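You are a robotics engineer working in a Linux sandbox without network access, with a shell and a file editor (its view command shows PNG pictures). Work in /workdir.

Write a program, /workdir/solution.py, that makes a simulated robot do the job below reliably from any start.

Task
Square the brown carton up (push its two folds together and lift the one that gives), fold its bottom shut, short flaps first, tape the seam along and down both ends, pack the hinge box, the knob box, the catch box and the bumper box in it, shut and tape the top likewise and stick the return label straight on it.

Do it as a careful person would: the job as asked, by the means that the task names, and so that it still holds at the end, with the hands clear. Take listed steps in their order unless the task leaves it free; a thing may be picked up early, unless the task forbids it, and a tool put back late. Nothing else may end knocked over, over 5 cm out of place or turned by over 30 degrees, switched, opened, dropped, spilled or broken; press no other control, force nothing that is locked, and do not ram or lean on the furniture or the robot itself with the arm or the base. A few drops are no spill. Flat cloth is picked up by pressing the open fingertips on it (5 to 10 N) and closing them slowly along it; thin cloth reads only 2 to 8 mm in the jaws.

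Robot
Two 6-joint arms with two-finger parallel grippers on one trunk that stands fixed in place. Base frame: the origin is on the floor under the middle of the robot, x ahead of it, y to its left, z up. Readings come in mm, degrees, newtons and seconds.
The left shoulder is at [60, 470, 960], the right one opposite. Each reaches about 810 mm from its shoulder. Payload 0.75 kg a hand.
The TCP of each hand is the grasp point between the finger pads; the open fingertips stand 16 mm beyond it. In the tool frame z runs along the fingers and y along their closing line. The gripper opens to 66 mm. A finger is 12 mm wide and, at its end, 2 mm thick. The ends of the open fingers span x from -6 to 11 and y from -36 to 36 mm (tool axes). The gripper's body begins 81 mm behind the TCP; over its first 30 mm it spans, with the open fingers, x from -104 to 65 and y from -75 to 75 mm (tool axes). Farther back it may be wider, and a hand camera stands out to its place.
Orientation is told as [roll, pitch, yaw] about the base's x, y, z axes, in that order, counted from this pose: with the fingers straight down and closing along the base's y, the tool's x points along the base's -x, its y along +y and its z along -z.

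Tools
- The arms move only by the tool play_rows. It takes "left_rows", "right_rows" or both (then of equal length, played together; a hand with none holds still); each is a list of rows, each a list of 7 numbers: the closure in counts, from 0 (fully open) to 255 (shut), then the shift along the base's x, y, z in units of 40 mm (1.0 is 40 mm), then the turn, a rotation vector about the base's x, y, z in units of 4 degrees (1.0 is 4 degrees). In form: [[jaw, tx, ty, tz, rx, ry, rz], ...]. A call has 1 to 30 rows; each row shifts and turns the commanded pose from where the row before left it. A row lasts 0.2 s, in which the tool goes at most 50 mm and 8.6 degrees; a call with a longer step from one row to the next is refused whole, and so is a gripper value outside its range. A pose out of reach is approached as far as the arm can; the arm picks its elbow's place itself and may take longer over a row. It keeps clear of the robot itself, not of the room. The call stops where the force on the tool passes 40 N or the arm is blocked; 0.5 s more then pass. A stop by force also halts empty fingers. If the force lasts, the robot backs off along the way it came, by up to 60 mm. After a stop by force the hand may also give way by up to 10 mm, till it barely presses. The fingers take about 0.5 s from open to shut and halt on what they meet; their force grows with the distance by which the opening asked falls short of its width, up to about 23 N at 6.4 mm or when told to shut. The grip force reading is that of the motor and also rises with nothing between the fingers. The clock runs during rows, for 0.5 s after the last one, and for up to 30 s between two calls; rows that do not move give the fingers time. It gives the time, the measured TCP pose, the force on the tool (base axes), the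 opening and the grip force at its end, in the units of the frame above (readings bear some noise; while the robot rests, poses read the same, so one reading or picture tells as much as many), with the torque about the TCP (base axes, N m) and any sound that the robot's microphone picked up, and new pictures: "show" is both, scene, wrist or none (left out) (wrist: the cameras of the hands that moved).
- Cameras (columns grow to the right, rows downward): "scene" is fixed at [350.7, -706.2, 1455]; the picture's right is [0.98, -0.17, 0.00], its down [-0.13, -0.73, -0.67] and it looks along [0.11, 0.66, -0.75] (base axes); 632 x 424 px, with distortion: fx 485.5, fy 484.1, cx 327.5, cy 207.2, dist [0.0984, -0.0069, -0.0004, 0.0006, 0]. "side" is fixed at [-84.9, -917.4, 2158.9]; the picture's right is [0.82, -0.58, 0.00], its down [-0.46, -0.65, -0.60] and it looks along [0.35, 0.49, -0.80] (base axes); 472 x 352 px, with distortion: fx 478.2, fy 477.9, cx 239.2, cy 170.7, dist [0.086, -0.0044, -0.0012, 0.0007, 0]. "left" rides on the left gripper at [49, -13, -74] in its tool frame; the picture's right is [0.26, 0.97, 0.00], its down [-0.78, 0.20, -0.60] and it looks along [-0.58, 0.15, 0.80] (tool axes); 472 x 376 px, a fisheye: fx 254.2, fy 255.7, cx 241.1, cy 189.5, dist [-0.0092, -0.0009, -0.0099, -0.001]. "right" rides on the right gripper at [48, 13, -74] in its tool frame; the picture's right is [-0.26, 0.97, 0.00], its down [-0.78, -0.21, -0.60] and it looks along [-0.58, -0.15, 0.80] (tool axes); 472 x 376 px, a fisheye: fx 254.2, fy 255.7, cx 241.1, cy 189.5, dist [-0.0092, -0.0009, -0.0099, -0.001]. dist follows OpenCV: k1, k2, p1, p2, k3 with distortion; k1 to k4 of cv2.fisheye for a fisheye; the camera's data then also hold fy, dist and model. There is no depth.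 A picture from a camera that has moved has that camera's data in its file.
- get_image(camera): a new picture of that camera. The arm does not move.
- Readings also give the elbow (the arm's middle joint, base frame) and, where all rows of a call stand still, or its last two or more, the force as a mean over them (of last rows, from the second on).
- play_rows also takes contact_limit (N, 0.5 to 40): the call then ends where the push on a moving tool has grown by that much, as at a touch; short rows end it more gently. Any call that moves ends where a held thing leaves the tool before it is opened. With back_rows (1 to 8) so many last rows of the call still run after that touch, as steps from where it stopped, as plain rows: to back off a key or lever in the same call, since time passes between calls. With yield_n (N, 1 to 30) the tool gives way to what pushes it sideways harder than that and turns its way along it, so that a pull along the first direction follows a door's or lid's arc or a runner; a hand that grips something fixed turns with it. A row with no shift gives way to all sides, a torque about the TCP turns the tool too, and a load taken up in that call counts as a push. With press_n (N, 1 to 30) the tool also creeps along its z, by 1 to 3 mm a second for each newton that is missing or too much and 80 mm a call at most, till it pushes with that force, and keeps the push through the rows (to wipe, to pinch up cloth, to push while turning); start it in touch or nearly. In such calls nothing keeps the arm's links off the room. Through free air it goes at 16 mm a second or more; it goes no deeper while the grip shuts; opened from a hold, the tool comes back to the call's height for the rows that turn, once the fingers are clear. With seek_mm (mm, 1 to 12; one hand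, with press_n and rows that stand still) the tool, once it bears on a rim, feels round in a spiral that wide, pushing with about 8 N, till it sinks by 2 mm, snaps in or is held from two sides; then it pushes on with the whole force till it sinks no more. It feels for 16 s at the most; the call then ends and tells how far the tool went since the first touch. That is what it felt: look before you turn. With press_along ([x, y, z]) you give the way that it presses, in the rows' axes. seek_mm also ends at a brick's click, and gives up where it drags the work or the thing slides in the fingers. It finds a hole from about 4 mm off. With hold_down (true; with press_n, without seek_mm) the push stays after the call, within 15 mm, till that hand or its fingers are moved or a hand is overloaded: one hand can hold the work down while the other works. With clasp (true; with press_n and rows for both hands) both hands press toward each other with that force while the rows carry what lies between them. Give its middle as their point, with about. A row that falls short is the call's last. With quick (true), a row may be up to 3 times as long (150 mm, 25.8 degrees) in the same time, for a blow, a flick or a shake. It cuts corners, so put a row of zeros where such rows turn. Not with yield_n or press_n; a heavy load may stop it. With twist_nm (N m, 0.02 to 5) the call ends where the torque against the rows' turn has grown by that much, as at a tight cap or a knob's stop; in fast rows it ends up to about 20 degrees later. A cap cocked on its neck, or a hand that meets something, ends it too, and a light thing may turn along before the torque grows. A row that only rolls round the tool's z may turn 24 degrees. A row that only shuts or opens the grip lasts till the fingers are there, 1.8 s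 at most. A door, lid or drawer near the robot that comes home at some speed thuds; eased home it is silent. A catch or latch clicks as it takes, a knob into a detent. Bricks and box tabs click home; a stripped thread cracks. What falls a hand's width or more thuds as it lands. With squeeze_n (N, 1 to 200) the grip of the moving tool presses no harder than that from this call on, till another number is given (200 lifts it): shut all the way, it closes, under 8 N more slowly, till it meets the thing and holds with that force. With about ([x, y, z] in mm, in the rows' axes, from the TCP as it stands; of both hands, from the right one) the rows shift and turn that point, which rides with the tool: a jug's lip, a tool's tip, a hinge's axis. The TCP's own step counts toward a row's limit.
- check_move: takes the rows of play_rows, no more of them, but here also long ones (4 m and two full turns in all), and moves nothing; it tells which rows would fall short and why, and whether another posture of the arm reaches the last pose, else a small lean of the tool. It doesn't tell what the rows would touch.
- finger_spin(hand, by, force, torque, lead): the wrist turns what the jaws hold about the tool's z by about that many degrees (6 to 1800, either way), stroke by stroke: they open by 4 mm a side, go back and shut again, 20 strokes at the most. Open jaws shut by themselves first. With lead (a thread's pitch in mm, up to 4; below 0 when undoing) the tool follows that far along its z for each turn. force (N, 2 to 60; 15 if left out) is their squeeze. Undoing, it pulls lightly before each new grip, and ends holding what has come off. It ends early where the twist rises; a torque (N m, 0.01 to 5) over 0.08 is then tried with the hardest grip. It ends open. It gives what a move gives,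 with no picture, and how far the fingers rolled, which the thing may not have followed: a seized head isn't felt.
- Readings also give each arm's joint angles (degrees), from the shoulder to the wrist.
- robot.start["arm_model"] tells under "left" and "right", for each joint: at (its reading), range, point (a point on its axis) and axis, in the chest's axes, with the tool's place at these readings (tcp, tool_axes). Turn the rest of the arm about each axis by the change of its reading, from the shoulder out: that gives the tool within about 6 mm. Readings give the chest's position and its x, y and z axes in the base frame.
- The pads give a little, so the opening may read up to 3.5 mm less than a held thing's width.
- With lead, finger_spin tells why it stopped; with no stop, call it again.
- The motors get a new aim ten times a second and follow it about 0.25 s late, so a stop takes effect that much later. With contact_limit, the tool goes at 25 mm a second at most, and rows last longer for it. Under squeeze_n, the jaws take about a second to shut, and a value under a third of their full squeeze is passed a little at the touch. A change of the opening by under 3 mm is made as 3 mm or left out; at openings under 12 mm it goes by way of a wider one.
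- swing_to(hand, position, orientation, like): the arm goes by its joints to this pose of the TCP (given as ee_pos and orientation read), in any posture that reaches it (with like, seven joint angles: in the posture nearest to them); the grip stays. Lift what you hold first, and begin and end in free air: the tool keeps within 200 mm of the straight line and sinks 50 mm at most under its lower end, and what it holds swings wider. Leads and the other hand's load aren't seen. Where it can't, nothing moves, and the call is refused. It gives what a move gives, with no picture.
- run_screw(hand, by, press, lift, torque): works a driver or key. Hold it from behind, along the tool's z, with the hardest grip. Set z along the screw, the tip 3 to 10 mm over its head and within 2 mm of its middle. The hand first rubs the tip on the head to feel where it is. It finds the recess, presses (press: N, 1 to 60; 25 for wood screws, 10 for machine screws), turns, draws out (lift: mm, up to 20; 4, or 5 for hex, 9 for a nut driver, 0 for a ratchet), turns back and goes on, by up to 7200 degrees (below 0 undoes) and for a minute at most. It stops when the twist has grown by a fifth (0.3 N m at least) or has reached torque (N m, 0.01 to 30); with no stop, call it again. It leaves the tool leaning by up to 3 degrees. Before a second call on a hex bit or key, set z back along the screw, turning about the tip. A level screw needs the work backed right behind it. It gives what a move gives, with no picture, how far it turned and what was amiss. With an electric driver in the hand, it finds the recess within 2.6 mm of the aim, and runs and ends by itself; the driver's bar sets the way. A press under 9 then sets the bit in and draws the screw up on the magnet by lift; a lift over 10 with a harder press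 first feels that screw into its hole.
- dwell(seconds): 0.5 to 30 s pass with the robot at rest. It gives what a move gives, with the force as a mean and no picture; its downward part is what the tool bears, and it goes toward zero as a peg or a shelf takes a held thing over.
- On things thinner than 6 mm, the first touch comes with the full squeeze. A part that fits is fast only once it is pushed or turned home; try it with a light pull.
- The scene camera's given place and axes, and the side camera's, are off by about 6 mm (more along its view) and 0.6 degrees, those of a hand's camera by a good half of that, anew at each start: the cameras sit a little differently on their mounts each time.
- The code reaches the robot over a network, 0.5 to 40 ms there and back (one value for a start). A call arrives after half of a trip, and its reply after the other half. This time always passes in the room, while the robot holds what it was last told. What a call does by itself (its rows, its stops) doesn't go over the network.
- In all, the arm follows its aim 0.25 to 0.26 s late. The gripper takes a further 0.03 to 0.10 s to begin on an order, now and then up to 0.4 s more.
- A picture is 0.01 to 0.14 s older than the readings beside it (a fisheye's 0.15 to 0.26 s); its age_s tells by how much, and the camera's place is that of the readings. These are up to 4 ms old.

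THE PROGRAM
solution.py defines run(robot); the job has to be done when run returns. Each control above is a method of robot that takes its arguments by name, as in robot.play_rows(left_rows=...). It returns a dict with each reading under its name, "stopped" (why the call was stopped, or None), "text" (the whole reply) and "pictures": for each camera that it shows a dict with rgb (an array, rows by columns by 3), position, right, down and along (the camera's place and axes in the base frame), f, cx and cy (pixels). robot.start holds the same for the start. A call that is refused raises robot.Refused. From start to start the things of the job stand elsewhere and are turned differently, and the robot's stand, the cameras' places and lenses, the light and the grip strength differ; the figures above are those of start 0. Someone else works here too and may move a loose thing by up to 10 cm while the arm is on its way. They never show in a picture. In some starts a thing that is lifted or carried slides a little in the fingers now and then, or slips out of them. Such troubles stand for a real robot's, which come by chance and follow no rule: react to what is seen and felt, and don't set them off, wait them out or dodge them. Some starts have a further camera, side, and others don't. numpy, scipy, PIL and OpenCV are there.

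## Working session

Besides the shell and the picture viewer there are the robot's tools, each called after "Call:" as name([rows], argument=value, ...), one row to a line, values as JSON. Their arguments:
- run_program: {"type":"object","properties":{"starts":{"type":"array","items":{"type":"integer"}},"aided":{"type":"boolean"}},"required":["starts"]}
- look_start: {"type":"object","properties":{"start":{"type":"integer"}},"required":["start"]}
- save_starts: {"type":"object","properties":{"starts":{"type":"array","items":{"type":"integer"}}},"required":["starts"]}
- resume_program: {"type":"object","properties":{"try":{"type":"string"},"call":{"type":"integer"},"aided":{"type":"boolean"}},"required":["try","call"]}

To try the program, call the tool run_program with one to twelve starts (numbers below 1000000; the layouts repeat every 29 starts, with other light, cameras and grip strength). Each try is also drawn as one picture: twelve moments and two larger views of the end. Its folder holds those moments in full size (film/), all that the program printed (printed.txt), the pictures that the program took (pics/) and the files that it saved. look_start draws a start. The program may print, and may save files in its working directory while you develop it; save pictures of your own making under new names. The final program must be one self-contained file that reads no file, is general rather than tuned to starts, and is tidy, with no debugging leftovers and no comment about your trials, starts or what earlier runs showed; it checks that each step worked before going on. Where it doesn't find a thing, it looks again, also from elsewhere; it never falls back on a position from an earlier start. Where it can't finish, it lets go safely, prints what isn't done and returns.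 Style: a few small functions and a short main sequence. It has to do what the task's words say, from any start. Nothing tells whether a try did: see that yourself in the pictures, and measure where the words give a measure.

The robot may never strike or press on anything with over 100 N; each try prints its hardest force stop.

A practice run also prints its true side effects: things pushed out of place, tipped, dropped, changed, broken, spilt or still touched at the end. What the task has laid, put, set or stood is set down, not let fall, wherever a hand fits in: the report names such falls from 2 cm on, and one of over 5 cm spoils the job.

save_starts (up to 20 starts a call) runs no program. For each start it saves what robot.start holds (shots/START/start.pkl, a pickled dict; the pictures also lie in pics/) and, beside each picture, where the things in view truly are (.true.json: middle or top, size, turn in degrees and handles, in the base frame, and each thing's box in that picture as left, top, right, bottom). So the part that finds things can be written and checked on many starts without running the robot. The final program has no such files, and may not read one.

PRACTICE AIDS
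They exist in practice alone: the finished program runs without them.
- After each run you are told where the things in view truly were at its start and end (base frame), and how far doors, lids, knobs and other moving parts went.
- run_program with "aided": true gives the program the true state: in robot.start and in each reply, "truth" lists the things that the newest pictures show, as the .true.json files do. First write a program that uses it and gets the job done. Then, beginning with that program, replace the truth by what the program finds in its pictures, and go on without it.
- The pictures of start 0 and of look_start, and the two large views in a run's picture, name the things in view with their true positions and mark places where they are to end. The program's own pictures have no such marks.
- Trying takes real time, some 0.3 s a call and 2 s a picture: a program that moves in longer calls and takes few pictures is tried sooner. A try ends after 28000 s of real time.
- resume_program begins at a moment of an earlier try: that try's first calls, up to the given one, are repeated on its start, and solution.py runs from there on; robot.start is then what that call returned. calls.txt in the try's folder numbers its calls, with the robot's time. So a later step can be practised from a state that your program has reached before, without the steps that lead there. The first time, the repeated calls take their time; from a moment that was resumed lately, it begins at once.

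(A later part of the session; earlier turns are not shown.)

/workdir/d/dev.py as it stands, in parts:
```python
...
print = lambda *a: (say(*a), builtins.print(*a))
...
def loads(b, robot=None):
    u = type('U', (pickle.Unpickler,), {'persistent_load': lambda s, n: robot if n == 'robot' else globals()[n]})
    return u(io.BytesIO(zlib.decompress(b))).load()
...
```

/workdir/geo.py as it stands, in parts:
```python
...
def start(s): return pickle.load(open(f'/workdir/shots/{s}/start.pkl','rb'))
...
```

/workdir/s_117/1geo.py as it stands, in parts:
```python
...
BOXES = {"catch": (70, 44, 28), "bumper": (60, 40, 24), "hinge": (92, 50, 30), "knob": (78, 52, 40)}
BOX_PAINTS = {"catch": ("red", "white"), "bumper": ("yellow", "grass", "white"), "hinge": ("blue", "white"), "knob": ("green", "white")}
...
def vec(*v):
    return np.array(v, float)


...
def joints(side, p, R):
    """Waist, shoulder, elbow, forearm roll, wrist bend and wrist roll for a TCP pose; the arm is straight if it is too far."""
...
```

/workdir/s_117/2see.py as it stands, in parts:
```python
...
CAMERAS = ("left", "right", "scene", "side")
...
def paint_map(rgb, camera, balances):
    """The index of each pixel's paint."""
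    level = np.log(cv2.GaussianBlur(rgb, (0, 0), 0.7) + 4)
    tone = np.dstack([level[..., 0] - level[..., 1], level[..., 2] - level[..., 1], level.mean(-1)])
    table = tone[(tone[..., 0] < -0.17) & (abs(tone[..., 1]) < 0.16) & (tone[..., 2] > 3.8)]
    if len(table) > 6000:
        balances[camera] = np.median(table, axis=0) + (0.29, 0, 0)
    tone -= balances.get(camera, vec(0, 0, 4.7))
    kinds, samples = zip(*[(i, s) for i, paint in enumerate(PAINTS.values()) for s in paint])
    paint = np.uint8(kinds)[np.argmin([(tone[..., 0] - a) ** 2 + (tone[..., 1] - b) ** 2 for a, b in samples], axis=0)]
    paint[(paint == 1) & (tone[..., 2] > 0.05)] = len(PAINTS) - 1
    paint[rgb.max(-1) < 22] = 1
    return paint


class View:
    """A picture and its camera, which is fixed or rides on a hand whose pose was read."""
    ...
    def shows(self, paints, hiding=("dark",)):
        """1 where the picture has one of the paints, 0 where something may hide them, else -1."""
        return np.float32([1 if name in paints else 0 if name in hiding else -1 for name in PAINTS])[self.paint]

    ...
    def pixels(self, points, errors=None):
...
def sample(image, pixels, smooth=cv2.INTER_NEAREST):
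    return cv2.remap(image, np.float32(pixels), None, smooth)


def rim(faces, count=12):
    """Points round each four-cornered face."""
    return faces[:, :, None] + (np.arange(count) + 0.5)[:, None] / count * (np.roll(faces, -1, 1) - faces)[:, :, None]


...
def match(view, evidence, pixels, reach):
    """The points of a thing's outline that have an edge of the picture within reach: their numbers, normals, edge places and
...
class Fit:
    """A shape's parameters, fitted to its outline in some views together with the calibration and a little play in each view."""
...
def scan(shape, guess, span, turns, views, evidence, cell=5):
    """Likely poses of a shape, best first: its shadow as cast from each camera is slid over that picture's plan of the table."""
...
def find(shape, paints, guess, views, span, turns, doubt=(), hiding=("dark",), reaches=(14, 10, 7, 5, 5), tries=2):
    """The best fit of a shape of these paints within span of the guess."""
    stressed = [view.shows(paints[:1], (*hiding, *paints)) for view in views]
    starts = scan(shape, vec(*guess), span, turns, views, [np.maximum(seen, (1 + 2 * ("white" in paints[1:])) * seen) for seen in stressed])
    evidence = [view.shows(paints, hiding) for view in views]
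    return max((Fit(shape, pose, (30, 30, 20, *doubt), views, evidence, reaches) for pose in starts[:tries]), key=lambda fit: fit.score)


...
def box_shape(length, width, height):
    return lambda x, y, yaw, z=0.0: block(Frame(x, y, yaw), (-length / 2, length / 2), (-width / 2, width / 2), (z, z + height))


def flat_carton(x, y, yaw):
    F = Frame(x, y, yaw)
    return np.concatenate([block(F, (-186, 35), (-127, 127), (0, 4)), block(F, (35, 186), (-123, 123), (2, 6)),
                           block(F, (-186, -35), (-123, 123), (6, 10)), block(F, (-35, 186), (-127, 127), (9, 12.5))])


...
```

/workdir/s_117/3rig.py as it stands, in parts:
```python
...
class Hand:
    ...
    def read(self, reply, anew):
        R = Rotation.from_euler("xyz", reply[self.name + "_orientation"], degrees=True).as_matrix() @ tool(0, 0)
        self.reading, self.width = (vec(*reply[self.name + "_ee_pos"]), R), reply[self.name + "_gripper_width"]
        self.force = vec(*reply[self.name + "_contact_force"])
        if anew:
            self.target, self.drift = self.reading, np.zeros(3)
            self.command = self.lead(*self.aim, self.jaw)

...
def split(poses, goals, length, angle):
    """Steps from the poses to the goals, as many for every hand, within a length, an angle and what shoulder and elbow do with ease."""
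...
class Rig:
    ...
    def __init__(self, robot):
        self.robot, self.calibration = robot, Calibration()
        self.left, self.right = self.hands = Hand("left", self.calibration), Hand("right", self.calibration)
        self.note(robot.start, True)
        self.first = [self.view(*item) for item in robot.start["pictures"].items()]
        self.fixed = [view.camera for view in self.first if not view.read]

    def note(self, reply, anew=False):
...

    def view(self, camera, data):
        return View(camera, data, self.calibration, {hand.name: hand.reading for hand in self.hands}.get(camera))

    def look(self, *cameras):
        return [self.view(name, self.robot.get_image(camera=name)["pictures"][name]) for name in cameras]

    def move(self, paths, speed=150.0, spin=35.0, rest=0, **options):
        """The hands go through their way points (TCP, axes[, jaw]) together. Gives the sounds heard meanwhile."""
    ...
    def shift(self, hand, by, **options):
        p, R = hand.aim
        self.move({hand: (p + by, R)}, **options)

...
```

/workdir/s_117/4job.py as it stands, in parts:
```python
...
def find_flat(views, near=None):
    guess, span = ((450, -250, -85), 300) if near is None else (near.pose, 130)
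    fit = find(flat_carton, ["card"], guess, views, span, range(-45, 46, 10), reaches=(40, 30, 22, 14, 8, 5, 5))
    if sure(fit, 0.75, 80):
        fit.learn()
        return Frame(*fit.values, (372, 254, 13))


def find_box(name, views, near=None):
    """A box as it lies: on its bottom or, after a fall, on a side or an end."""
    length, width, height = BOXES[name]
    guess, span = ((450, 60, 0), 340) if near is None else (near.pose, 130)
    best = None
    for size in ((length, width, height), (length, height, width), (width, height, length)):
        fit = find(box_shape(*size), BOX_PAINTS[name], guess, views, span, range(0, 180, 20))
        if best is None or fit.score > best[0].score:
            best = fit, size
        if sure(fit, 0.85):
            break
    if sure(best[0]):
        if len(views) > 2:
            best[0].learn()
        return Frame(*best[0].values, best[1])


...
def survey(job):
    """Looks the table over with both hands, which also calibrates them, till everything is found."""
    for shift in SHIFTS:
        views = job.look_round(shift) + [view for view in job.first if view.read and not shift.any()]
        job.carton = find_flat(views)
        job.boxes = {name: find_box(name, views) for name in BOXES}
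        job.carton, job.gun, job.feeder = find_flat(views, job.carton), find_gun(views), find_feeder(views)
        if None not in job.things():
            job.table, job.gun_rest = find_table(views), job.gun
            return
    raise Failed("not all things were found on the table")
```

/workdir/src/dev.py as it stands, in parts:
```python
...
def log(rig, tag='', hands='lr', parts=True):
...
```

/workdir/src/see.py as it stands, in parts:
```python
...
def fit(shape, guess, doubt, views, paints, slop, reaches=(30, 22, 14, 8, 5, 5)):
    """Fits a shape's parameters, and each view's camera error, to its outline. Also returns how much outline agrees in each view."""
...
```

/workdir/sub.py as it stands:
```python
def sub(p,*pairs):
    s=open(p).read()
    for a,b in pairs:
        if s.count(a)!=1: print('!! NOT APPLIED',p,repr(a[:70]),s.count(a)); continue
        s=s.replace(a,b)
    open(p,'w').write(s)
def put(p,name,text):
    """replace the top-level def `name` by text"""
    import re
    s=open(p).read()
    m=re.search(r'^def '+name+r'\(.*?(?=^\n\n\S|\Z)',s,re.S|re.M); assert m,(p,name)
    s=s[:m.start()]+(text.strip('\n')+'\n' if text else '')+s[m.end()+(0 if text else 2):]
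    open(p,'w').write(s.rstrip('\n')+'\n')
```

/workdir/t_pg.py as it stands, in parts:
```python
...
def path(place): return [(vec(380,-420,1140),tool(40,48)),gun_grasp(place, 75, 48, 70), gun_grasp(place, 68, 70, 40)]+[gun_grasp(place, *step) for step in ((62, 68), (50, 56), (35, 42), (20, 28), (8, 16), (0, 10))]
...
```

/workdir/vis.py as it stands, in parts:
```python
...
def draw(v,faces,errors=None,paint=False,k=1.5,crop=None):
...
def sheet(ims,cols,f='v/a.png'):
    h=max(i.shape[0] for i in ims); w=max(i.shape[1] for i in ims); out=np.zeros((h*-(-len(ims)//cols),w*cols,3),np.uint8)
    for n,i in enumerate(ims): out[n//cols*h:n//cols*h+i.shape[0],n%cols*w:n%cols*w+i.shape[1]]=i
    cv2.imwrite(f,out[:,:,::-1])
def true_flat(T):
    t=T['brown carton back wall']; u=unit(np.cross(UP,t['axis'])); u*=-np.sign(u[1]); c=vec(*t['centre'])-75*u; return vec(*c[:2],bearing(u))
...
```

View /workdir/v/a.png

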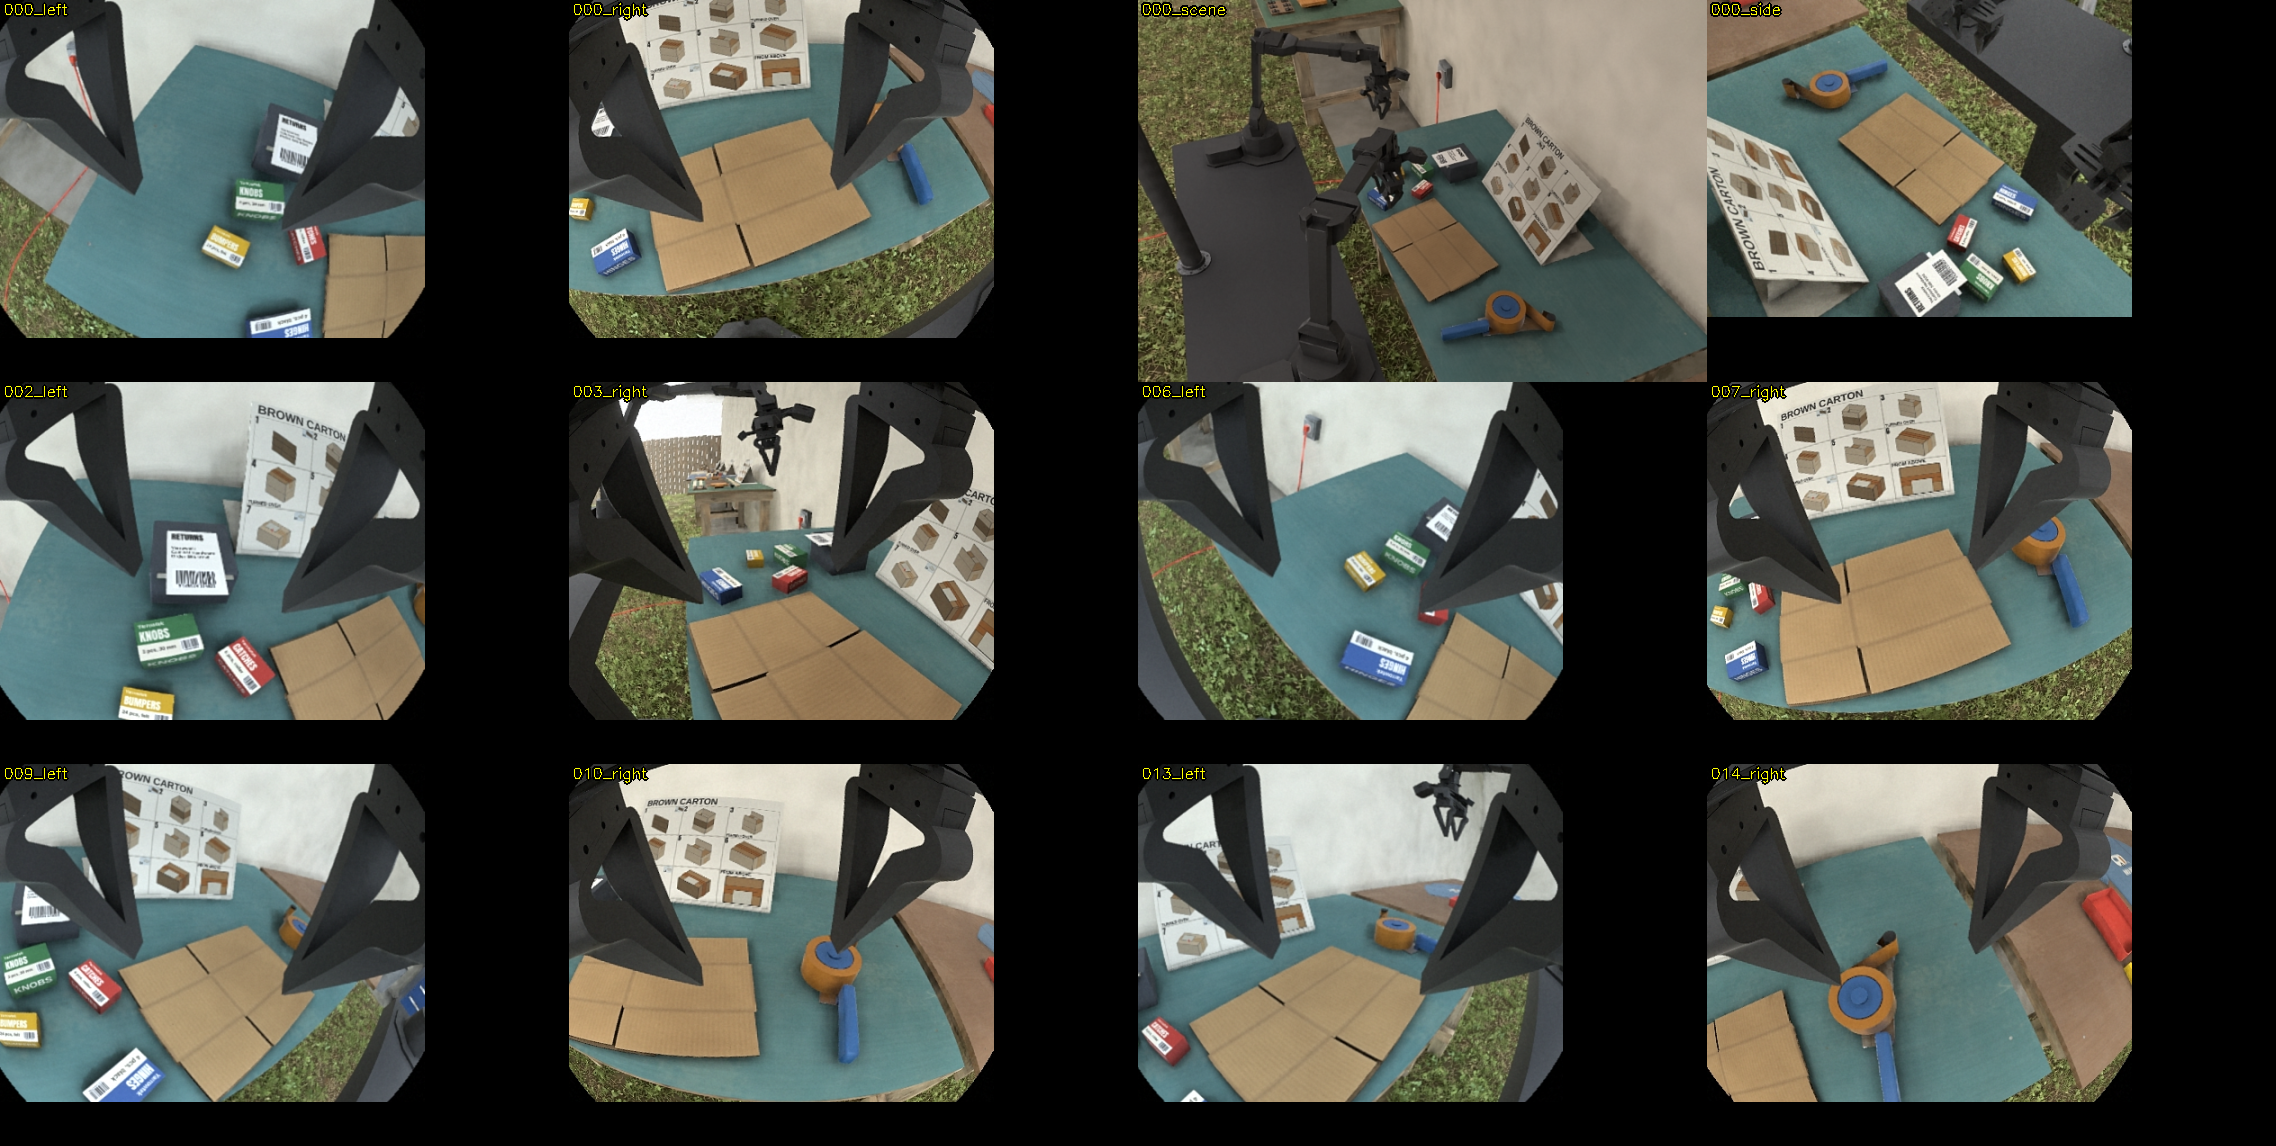

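```bash
cd /workdir; cat > t_s3.py <<'E'
from vis import *
cv2.setNumThreads(1)
name,a,k,T=loads(open('runs/117_start27/find_14_5.bin','rb').read())
views=a[1]; t=vec(572,221,-78)
print(views[0].calibration.errors)
for size in [BOXES['knob']]:
    shape=box_shape(*size); paints=BOX_PAINTS['knob']
    stressed = [view.shows(paints[:1], ("dark", *paints)) for view in views]
    st=scan(shape, vec(450,60,0), 340, range(0,180,20), views, [np.maximum(seen, 3 * seen) for seen in stressed])
    print(np.array(st))
    ev=[v.shows(paints) for v in views]
    for g in (t,st[0],st[1]):
        f=Fit(shape,g,(30,30,20),views,ev,(14,10,7,5,5)); print(f.values,f.share,f.agreed)
    f=Fit(shape,t,(30,30,20),views,ev,(14,10,7,5,5))
    sheet([draw(v,shape(*f.values),paint=p,k=2,crop=260) for p in (0,1) for v in views],6)
E
python3 t_s3.py
```

```text
[[-0.1  2.7 -0.8 -0.1  0.1  0.   1.9 -0.2  0.2 -6.4 -0.7 -0.9]
 [ 4.  -2.7 -3.8  0.3  0.1  0.1 -1.2 -0.4  0.   1.6  1.8 -2.8]
 [ 0.6 -2.2  2.6  0.7  0.3  0.2  0.   0.   0.   0.   0.   0. ]
 [-1.1 -1.2  0.2  0.2 -0.1  0.4  0.   0.   0.   0.   0.   0. ]]
[[575. 220.   0.]
 [575. 220.  20.]
 [570. 215. 160.]
 [570. 215. 140.]
 [570. 220. 120.]
 [575. 220.  40.]
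 [575. 220. 100.]
 [570. 220.  80.]
 [575. 220.  60.]]
[572.1 218.7 -78. ] 0.9090129025596302 208.04018008400632
[572.6 219.  -17.7] 0.3765525491899112 88.12427800075933
[572.1 218.9  39.5] 0.35917038583721356 77.02228331059408
```

View /workdir/v/a.png

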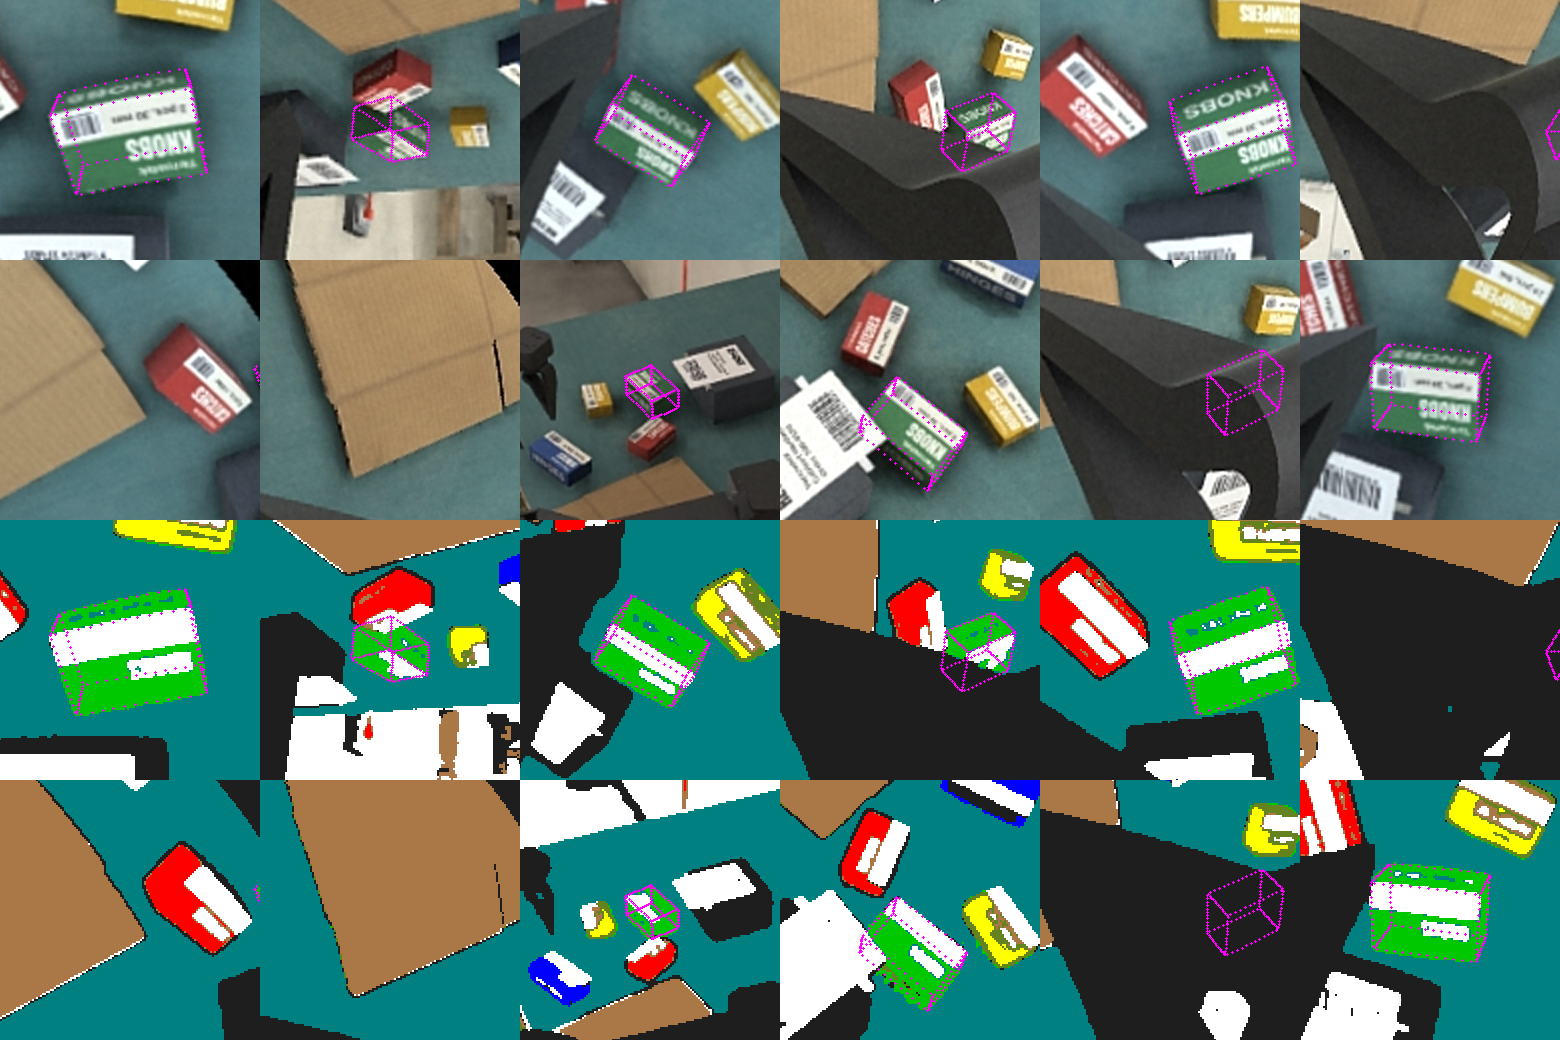

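```bash
cd /workdir; ls runs/117_start28/find*; cat > t_s4.py <<'E'
from vis import *
cv2.setNumThreads(1)
name,a,k,T=loads(open('runs/117_start28/find_14_1.bin','rb').read())
views=a[0]; cal=views[0].calibration
print(cal.errors); print(true_flat({'brown carton '+k:v for k,v in T.items()}) if 'back wall' in T else None)
F=find_flat(views); print(F.pose); print(cal.errors)
ev=[v.shows(['card']) for v in views]
for v,e in zip(views,ev):
    m=match(v,e,v.pixels(rim(flat_carton(*F.pose))),5); print(v.camera,m[4], v.read and joints(v.camera,*v.read))
sheet([draw(v,flat_carton(*F.pose),paint=0,k=1.0) for v in views],4)
E
python3 t_s4.py
```

```text
runs/117_start28/find_14_1.bin
runs/117_start28/find_14_2.bin
runs/117_start28/find_14_3.bin
runs/117_start28/find_14_4.bin
runs/117_start28/find_14_5.bin
runs/117_start28/find_14_6.bin
runs/117_start28/find_14_7.bin
runs/117_start28/find_14_8.bin
runs/117_start28/find_28_10.bin
runs/117_start28/find_28_11.bin
runs/117_start28/find_28_12.bin
runs/117_start28/find_28_13.bin
runs/117_start28/find_28_14.bin
runs/117_start28/find_28_15.bin
runs/117_start28/find_28_16.bin
runs/117_start28/find_28_9.bin
runs/117_start28/find_42_17.bin
runs/117_start28/find_42_18.bin
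runs/117_start28/find_42_19.bin
runs/117_start28/find_42_20.bin
runs/117_start28/find_42_21.bin
runs/117_start28/find_42_22.bin
runs/117_start28/find_42_23.bin
runs/117_start28/find_42_24.bin
[[0. 0. 0. 0. 0. 0. 0. 0. 0. 0. 0. 0.]
 [0. 0. 0. 0. 0. 0. 0. 0. 0. 0. 0. 0.]
 [0. 0. 0. 0. 0. 0. 0. 0. 0. 0. 0. 0.]
 [0. 0. 0. 0. 0. 0. 0. 0. 0. 0. 0. 0.]]
[ 470.8 -313.2  -86. ]
[ 471.3 -306.9  -85.6]
[[-0.6  1.   1.2  0.1  0.   0.1  0.7  0.7 -0.1 -1.6 -0.5  5.8]
 [-1.8  1.6  0.1  0.1  0.   0.   0.4  0.6 -1.3  1.4  0.   0.1]
 [-4.3 -4.1  5.3 -0.4 -0.2 -0.2  0.   0.   0.   0.   0.   0. ]
 [ 0.8  4.   0.3 -0.2  0.  -0.1  0.   0.   0.   0.   0.   0. ]]
left [ 0.  71.3] [-30.1  26.6  69.    1.5  73.   -5.8]
right [80.3 86. ] [ 34.7   0.9 114.2  24.7  39.6 -66.1]
left [13.7 39.1] [-53.4  -0.6 104.3  11.9  67.  -82.1]
right [279.3 284.1] [41.2  5.3 94.1 -0.  72.7 36.4]
left [ 82.2 156.3] [-40.6  14.8  86.8 -16.7  63.6  14.8]
right [257.2 267.2] [ 42.1 -14.  118.5 -18.7  67.5  33.4]
left [ 65.7 135. ] [-66.2  19.5  88.1  16.2  43.6 -10.1]
right [144.2 185.6] [-6.6  9.7 79.3 -0.2 91.  -1.7]
scene [191.9 233.1] None
side [183.3 189.5] None
right [154.3 170.8] [11.3  9.8 93.1 -0.1 77.9 11.2]
left [ 83.4 178. ] [-62.1  26.7  54.   -0.1 100.3 -61.9]
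```

View /workdir/v/a.png

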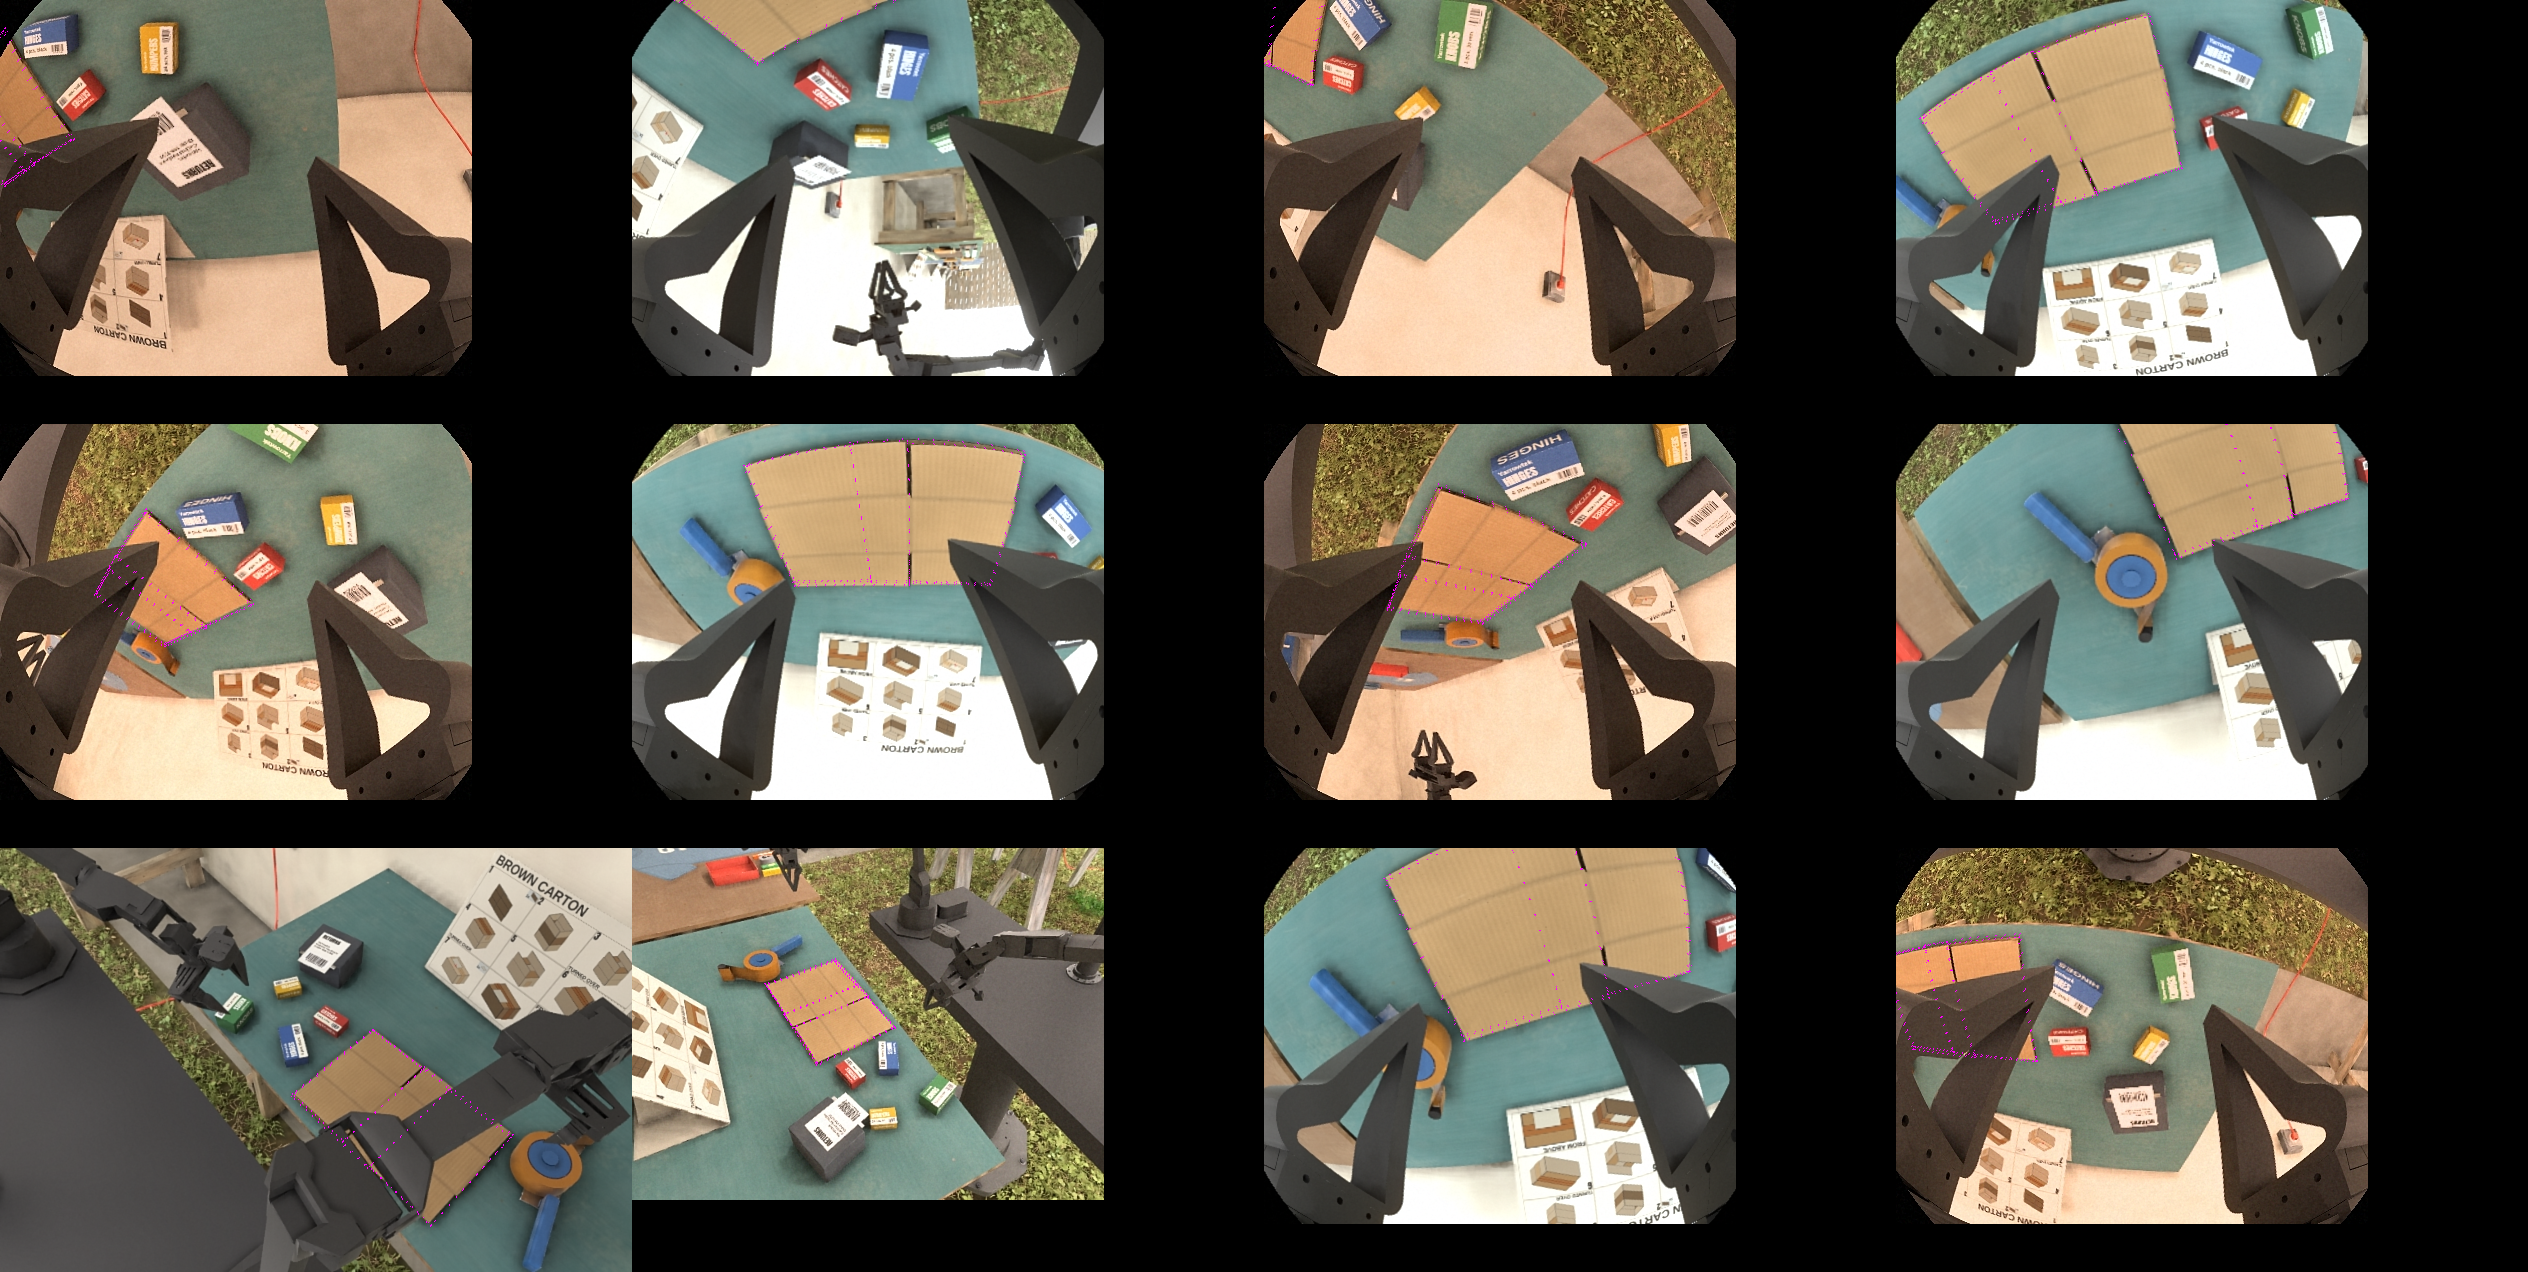

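```bash
cd /workdir; cat > t_s4.py <<'E'
from vis import *
cv2.setNumThreads(1)
name,a,k,T=loads(open('runs/117_start28/find_14_1.bin','rb').read())
views=a[0]; cal=views[0].calibration
print({k:np.round(v,2).tolist() for k,v in cal.balance.items()})
F=find_flat(views)
L=[v for v in views if v.camera=='left']
sheet([draw(v,flat_carton(*F.pose),paint=1,k=1.0) for v in L]+[draw(views[3],flat_carton(*F.pose),paint=1,k=1.0)],3)
for v in L:
    level=np.log(cv2.GaussianBlur(v.rgb,(0,0),.7)+4); tone=np.dstack([level[...,0]-level[...,1],level[...,2]-level[...,1],level.mean(-1)])
    px=v.pixels(np.array([[(x,y,740.) for x in range(300,700,10)] for y in range(180,300,10)])); t=sample(np.float32(tone),px).reshape(-1,3); t=t[t[:,2]>3.5]
    print(np.percentile(t,[25,50,75],axis=0).round(2).tolist() if len(t) else None, ((tone[..., 0] < -0.17) & (abs(tone[..., 1]) < 0.16) & (tone[..., 2] > 3.8)).sum())
E
python3 t_s4.py
```

```text
{'scene': [0.03, -0.04, 4.6], 'right': [0.0, -0.03, 4.94], 'side': [0.08, -0.09, 4.91]}
[[-0.1, -0.17, 4.66], [-0.08, -0.16, 4.7], [-0.05, -0.15, 4.72]] 0
[[-0.09, -0.16, 4.82], [-0.08, -0.16, 4.85], [-0.05, -0.15, 4.88]] 0
[[-0.09, -0.16, 4.88], [-0.08, -0.16, 4.9], [-0.06, -0.15, 4.94]] 0
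[[-0.07, -0.17, 4.68], [-0.07, -0.17, 4.7], [-0.05, -0.15, 4.73]] 3
[[-0.08, -0.18, 4.52], [-0.05, -0.16, 4.9], [0.2, -0.15, 4.95]] 0
```

View /workdir/v/a.png

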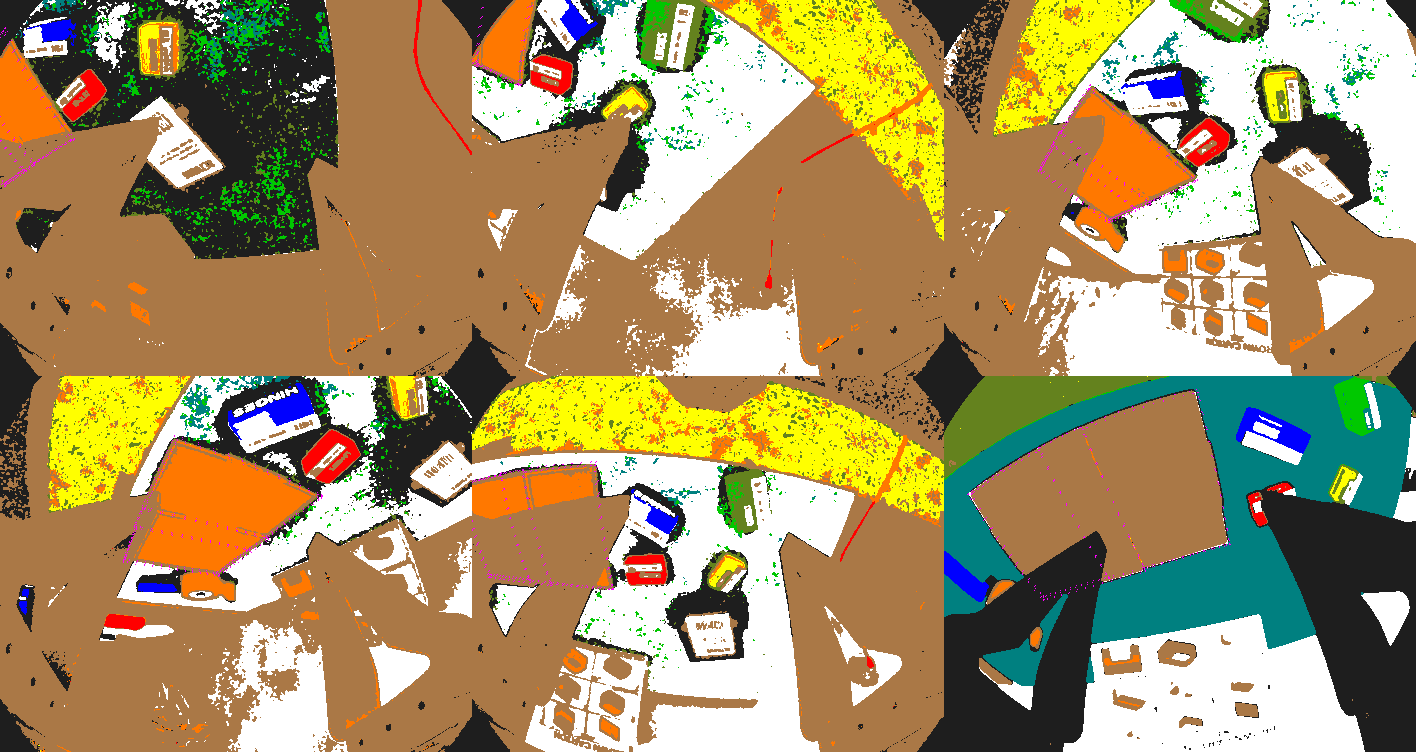

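```bash
cd /workdir; python3 - <<'E'
from sub import *
sub('s/2see.py', ("""    table = tone[(tone[..., 0] < -0.17) & (abs(tone[..., 1]) < 0.16) & (tone[..., 2] > 3.8)]
    if len(table) > 6000:
        balances[camera] = np.median(table, axis=0) + (0.29, 0, 0)
    tone -= balances.get(camera, vec(0, 0, 4.7))
""", """    lit = tone[tone[..., 2] > 3.8]
    if camera not in balances:  # the table is the least red of the large areas
        balances[camera] = np.median(lit[lit[:, 0] < np.percentile(lit[:, 0], 12)], axis=0)
    table = lit[(abs(lit - balances[camera]) < (0.12, 0.16, 9)).all(1)]
    if len(table) > 6000:
        balances[camera] = np.median(table, axis=0)
    tone -= balances[camera] + (0.29, 0, 0)
"""), ("""    return max((Fit(shape, pose, (30, 30, 20, *doubt), views, evidence, reaches) for pose in starts[:tries]), key=lambda fit: fit.score)
""", """    fits = []
    for pose in starts[:tries]:
        fits.append(Fit(shape, pose, (30, 30, 20, *doubt), views, evidence, reaches))
        if len(fits) > 1 and max(fit.share for fit in fits) > 0.8:
            break
    return max(fits, key=lambda fit: fit.score)
"""))
E
cat > t_bal.py <<'E'
from vis import *
import os
cv2.setNumThreads(1)
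seen={}
for f in sorted(glob.glob('shots/*/pics/000_*.png'))+sorted(glob.glob('runs/11[0-7]_start*/pics/000_*.png')):
    s=int(f.split('/')[1].split('start')[-1]); cam=f[:-4].split('_')[-1]
    if (s,cam) in seen or (f.startswith('runs') and not os.path.exists(f.split('/pics')[0]+'/ck_14.bin') and not f.startswith('runs/117')): continue
    rgb=np.float32(cv2.imread(f)[:,:,::-1]); B={}
    p=paint_map(rgb,cam,B); b=B[cam].copy(); paint_map(rgb,cam,B)
    seen[s,cam]=(*(b+(0.29,0,0)),abs(B[cam]-b).max(),(p==0).mean(),(rgb.max(-1)>253).mean())
print(len(seen))
A=np.array(list(seen.values())); np.set_printoptions(precision=2)
print(np.percentile(A,[0,2,10,50,90,98,100],axis=0))
for k,v in seen.items():
    if abs(v[0])>0.12 or abs(v[1])>0.14 or v[3]>0.03 or v[4]<0.12 or not 4.3<v[2]<5.1: print(k,np.array(v))
E
ls shots | wc -l; python3 t_bal.py
```

```text
29
144
[[-0.11 -0.45  4.21  0.    0.09  0.  ]
 [-0.08 -0.11  4.27  0.    0.15  0.  ]
 [-0.04 -0.07  4.37  0.    0.18  0.  ]
 [ 0.01 -0.02  4.72  0.    0.25  0.  ]
 [ 0.07  0.03  4.92  0.    0.31  0.07]
 [ 0.14  0.06  5.01  0.    0.36  0.15]
 [ 0.33  0.09  5.11  0.05  0.79  0.18]]
(1, 'side') [-0.03 -0.02  4.27  0.    0.18  0.  ]
(10, 'side') [ 0.01 -0.04  4.27  0.    0.2   0.  ]
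(13, 'right') [ 0.1  -0.03  5.11  0.    0.3   0.12]
(18, 'left') [ 0.19 -0.45  4.58  0.05  0.14  0.  ]
(2, 'left') [ 0.33 -0.07  5.03  0.03  0.79  0.01]
(2, 'scene') [ 0.02 -0.03  4.38  0.    0.09  0.  ]
(23, 'side') [ 0.04 -0.04  4.29  0.    0.18  0.  ]
(28, 'left') [ 0.21 -0.16  4.88  0.    0.24  0.09]
(3, 'scene') [ 0.01 -0.02  4.29  0.    0.2   0.  ]
(4, 'left') [ 0.13 -0.1   4.84  0.    0.3   0.15]
(7, 'side') [ 0.06 -0.05  4.27  0.    0.21  0.  ]
(8, 'scene') [-0.02  0.06  4.21  0.    0.2   0.  ]
```

```bash
cd /workdir; python3 - <<'E'
from sub import *
sub('s/2see.py', ("np.percentile(lit[:, 0], 12)", "np.percentile(lit[:, 0], 9)"))
sub('s/3rig.py', ("""        self.first = [self.view(*item) for item in robot.start["pictures"].items()]
        self.fixed = [view.camera for view in self.first if not view.read]
""", """        self.first = [(h.name, robot.start["pictures"][h.name], self.calibration, h.reading) for h in self.hands]
        self.fixed = [camera for camera in CAMERAS[2:] if camera in robot.start["pictures"]]
"""), ("""    def view(self, camera, data):
        return View(camera, data, self.calibration, {hand.name: hand.reading for hand in self.hands}.get(camera))

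    def look(self, *cameras):
        return [self.view(name, self.robot.get_image(camera=name)["pictures"][name]) for name in cameras]
""", """    def look(self, *cameras):
        readings = {hand.name: hand.reading for hand in self.hands}
        return [View(name, self.robot.get_image(camera=name)["pictures"][name], self.calibration, readings.get(name)) for name in cameras]
"""))
sub('s/4job.py', ("[view for view in job.first if view.read and not shift.any()]", "[View(*taken) for taken in job.first if not shift.any()]"))
sub('s/5boxes.py')
sub('s/4job.py', ("""guess, views, span, range(0, 180, 20))""", """guess, views, span, range(0, 180, 20), tries=9)"""))
E
grep -n "\.view(\|\.first" s/*.py d/*.py
cat > t_bal.py <<'E'
from vis import *
import os
cv2.setNumThreads(1)
seen={}
for d in sorted(glob.glob('runs/*_start*'),reverse=True):
    s=int(d.split('start')[-1])
    if int(d[5:8])<90 or (s,'left') in seen or not glob.glob(d+'/find_1[34]_1.bin'): continue
    for cam in CAMERAS:
        fs=[f for f in sorted(glob.glob(d+f'/pics/0*_{cam}.png')) if '000_' not in f]
        if not fs: continue
        rgb=np.float32(cv2.imread(fs[0])[:,:,::-1]); B={}
        p=paint_map(rgb,cam,B); b=B[cam].copy(); dr=0
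        for f in fs[1:4]: paint_map(np.float32(cv2.imread(f)[:,:,::-1]),cam,B); dr=max(dr,abs(B[cam]-b)[:2].max())
        seen[s,cam]=(*(b+(0.29,0,0)),dr,(p==0).mean(),(rgb.max(-1)>253).mean())
print(len(seen))
A=np.array(list(seen.values())); np.set_printoptions(precision=2)
print(np.percentile(A,[0,2,10,50,90,98,100],axis=0))
for k,v in seen.items():
    if abs(v[0])>0.12 or abs(v[1])>0.14 or v[3]>0.04 or v[4]<0.12 or not 4.2<v[2]<5.1: print(k,np.array(v))
E
python3 t_bal.py
```

```text
s/3rig.py:75:        self.first = [(h.name, robot.start["pictures"][h.name], self.calibration, h.reading) for h in self.hands]
s/4job.py:98:        views = job.look_round(shift) + [View(*taken) for taken in job.first if not shift.any()]
d/dev.py:48:    first, rig.first = rig.first, []
d/dev.py:49:    open(f'ck_{CALLS[0]}.bin', 'wb').write(dumps((rig, CALLS[0], KNOWN))); rig.first = first
144
[[-0.11 -0.16  4.22  0.    0.09  0.  ]
 [-0.09 -0.1   4.27  0.    0.12  0.  ]
 [-0.04 -0.07  4.37  0.    0.14  0.  ]
 [ 0.01 -0.02  4.59  0.    0.22  0.  ]
 [ 0.07  0.03  4.83  0.01  0.3   0.03]
 [ 0.1   0.06  4.92  0.01  0.33  0.18]
 [ 0.21  0.09  5.07  0.02  0.38  0.22]]
(28, 'left') [ 0.21 -0.16  4.66  0.01  0.26  0.01]
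(27, 'right') [ 0.   -0.02  4.62  0.    0.12  0.01]
(24, 'right') [-0.01  0.03  4.83  0.01  0.11  0.02]
(15, 'right') [0.   0.03 4.75 0.01 0.11 0.02]
(14, 'right') [ 0.01 -0.06  4.74  0.    0.12  0.04]
(6, 'right') [ 0.01 -0.02  4.88  0.01  0.12  0.08]
(4, 'left') [ 0.14 -0.11  4.64  0.01  0.27  0.03]
(2, 'scene') [ 0.03 -0.03  4.38  0.    0.09  0.  ]
```

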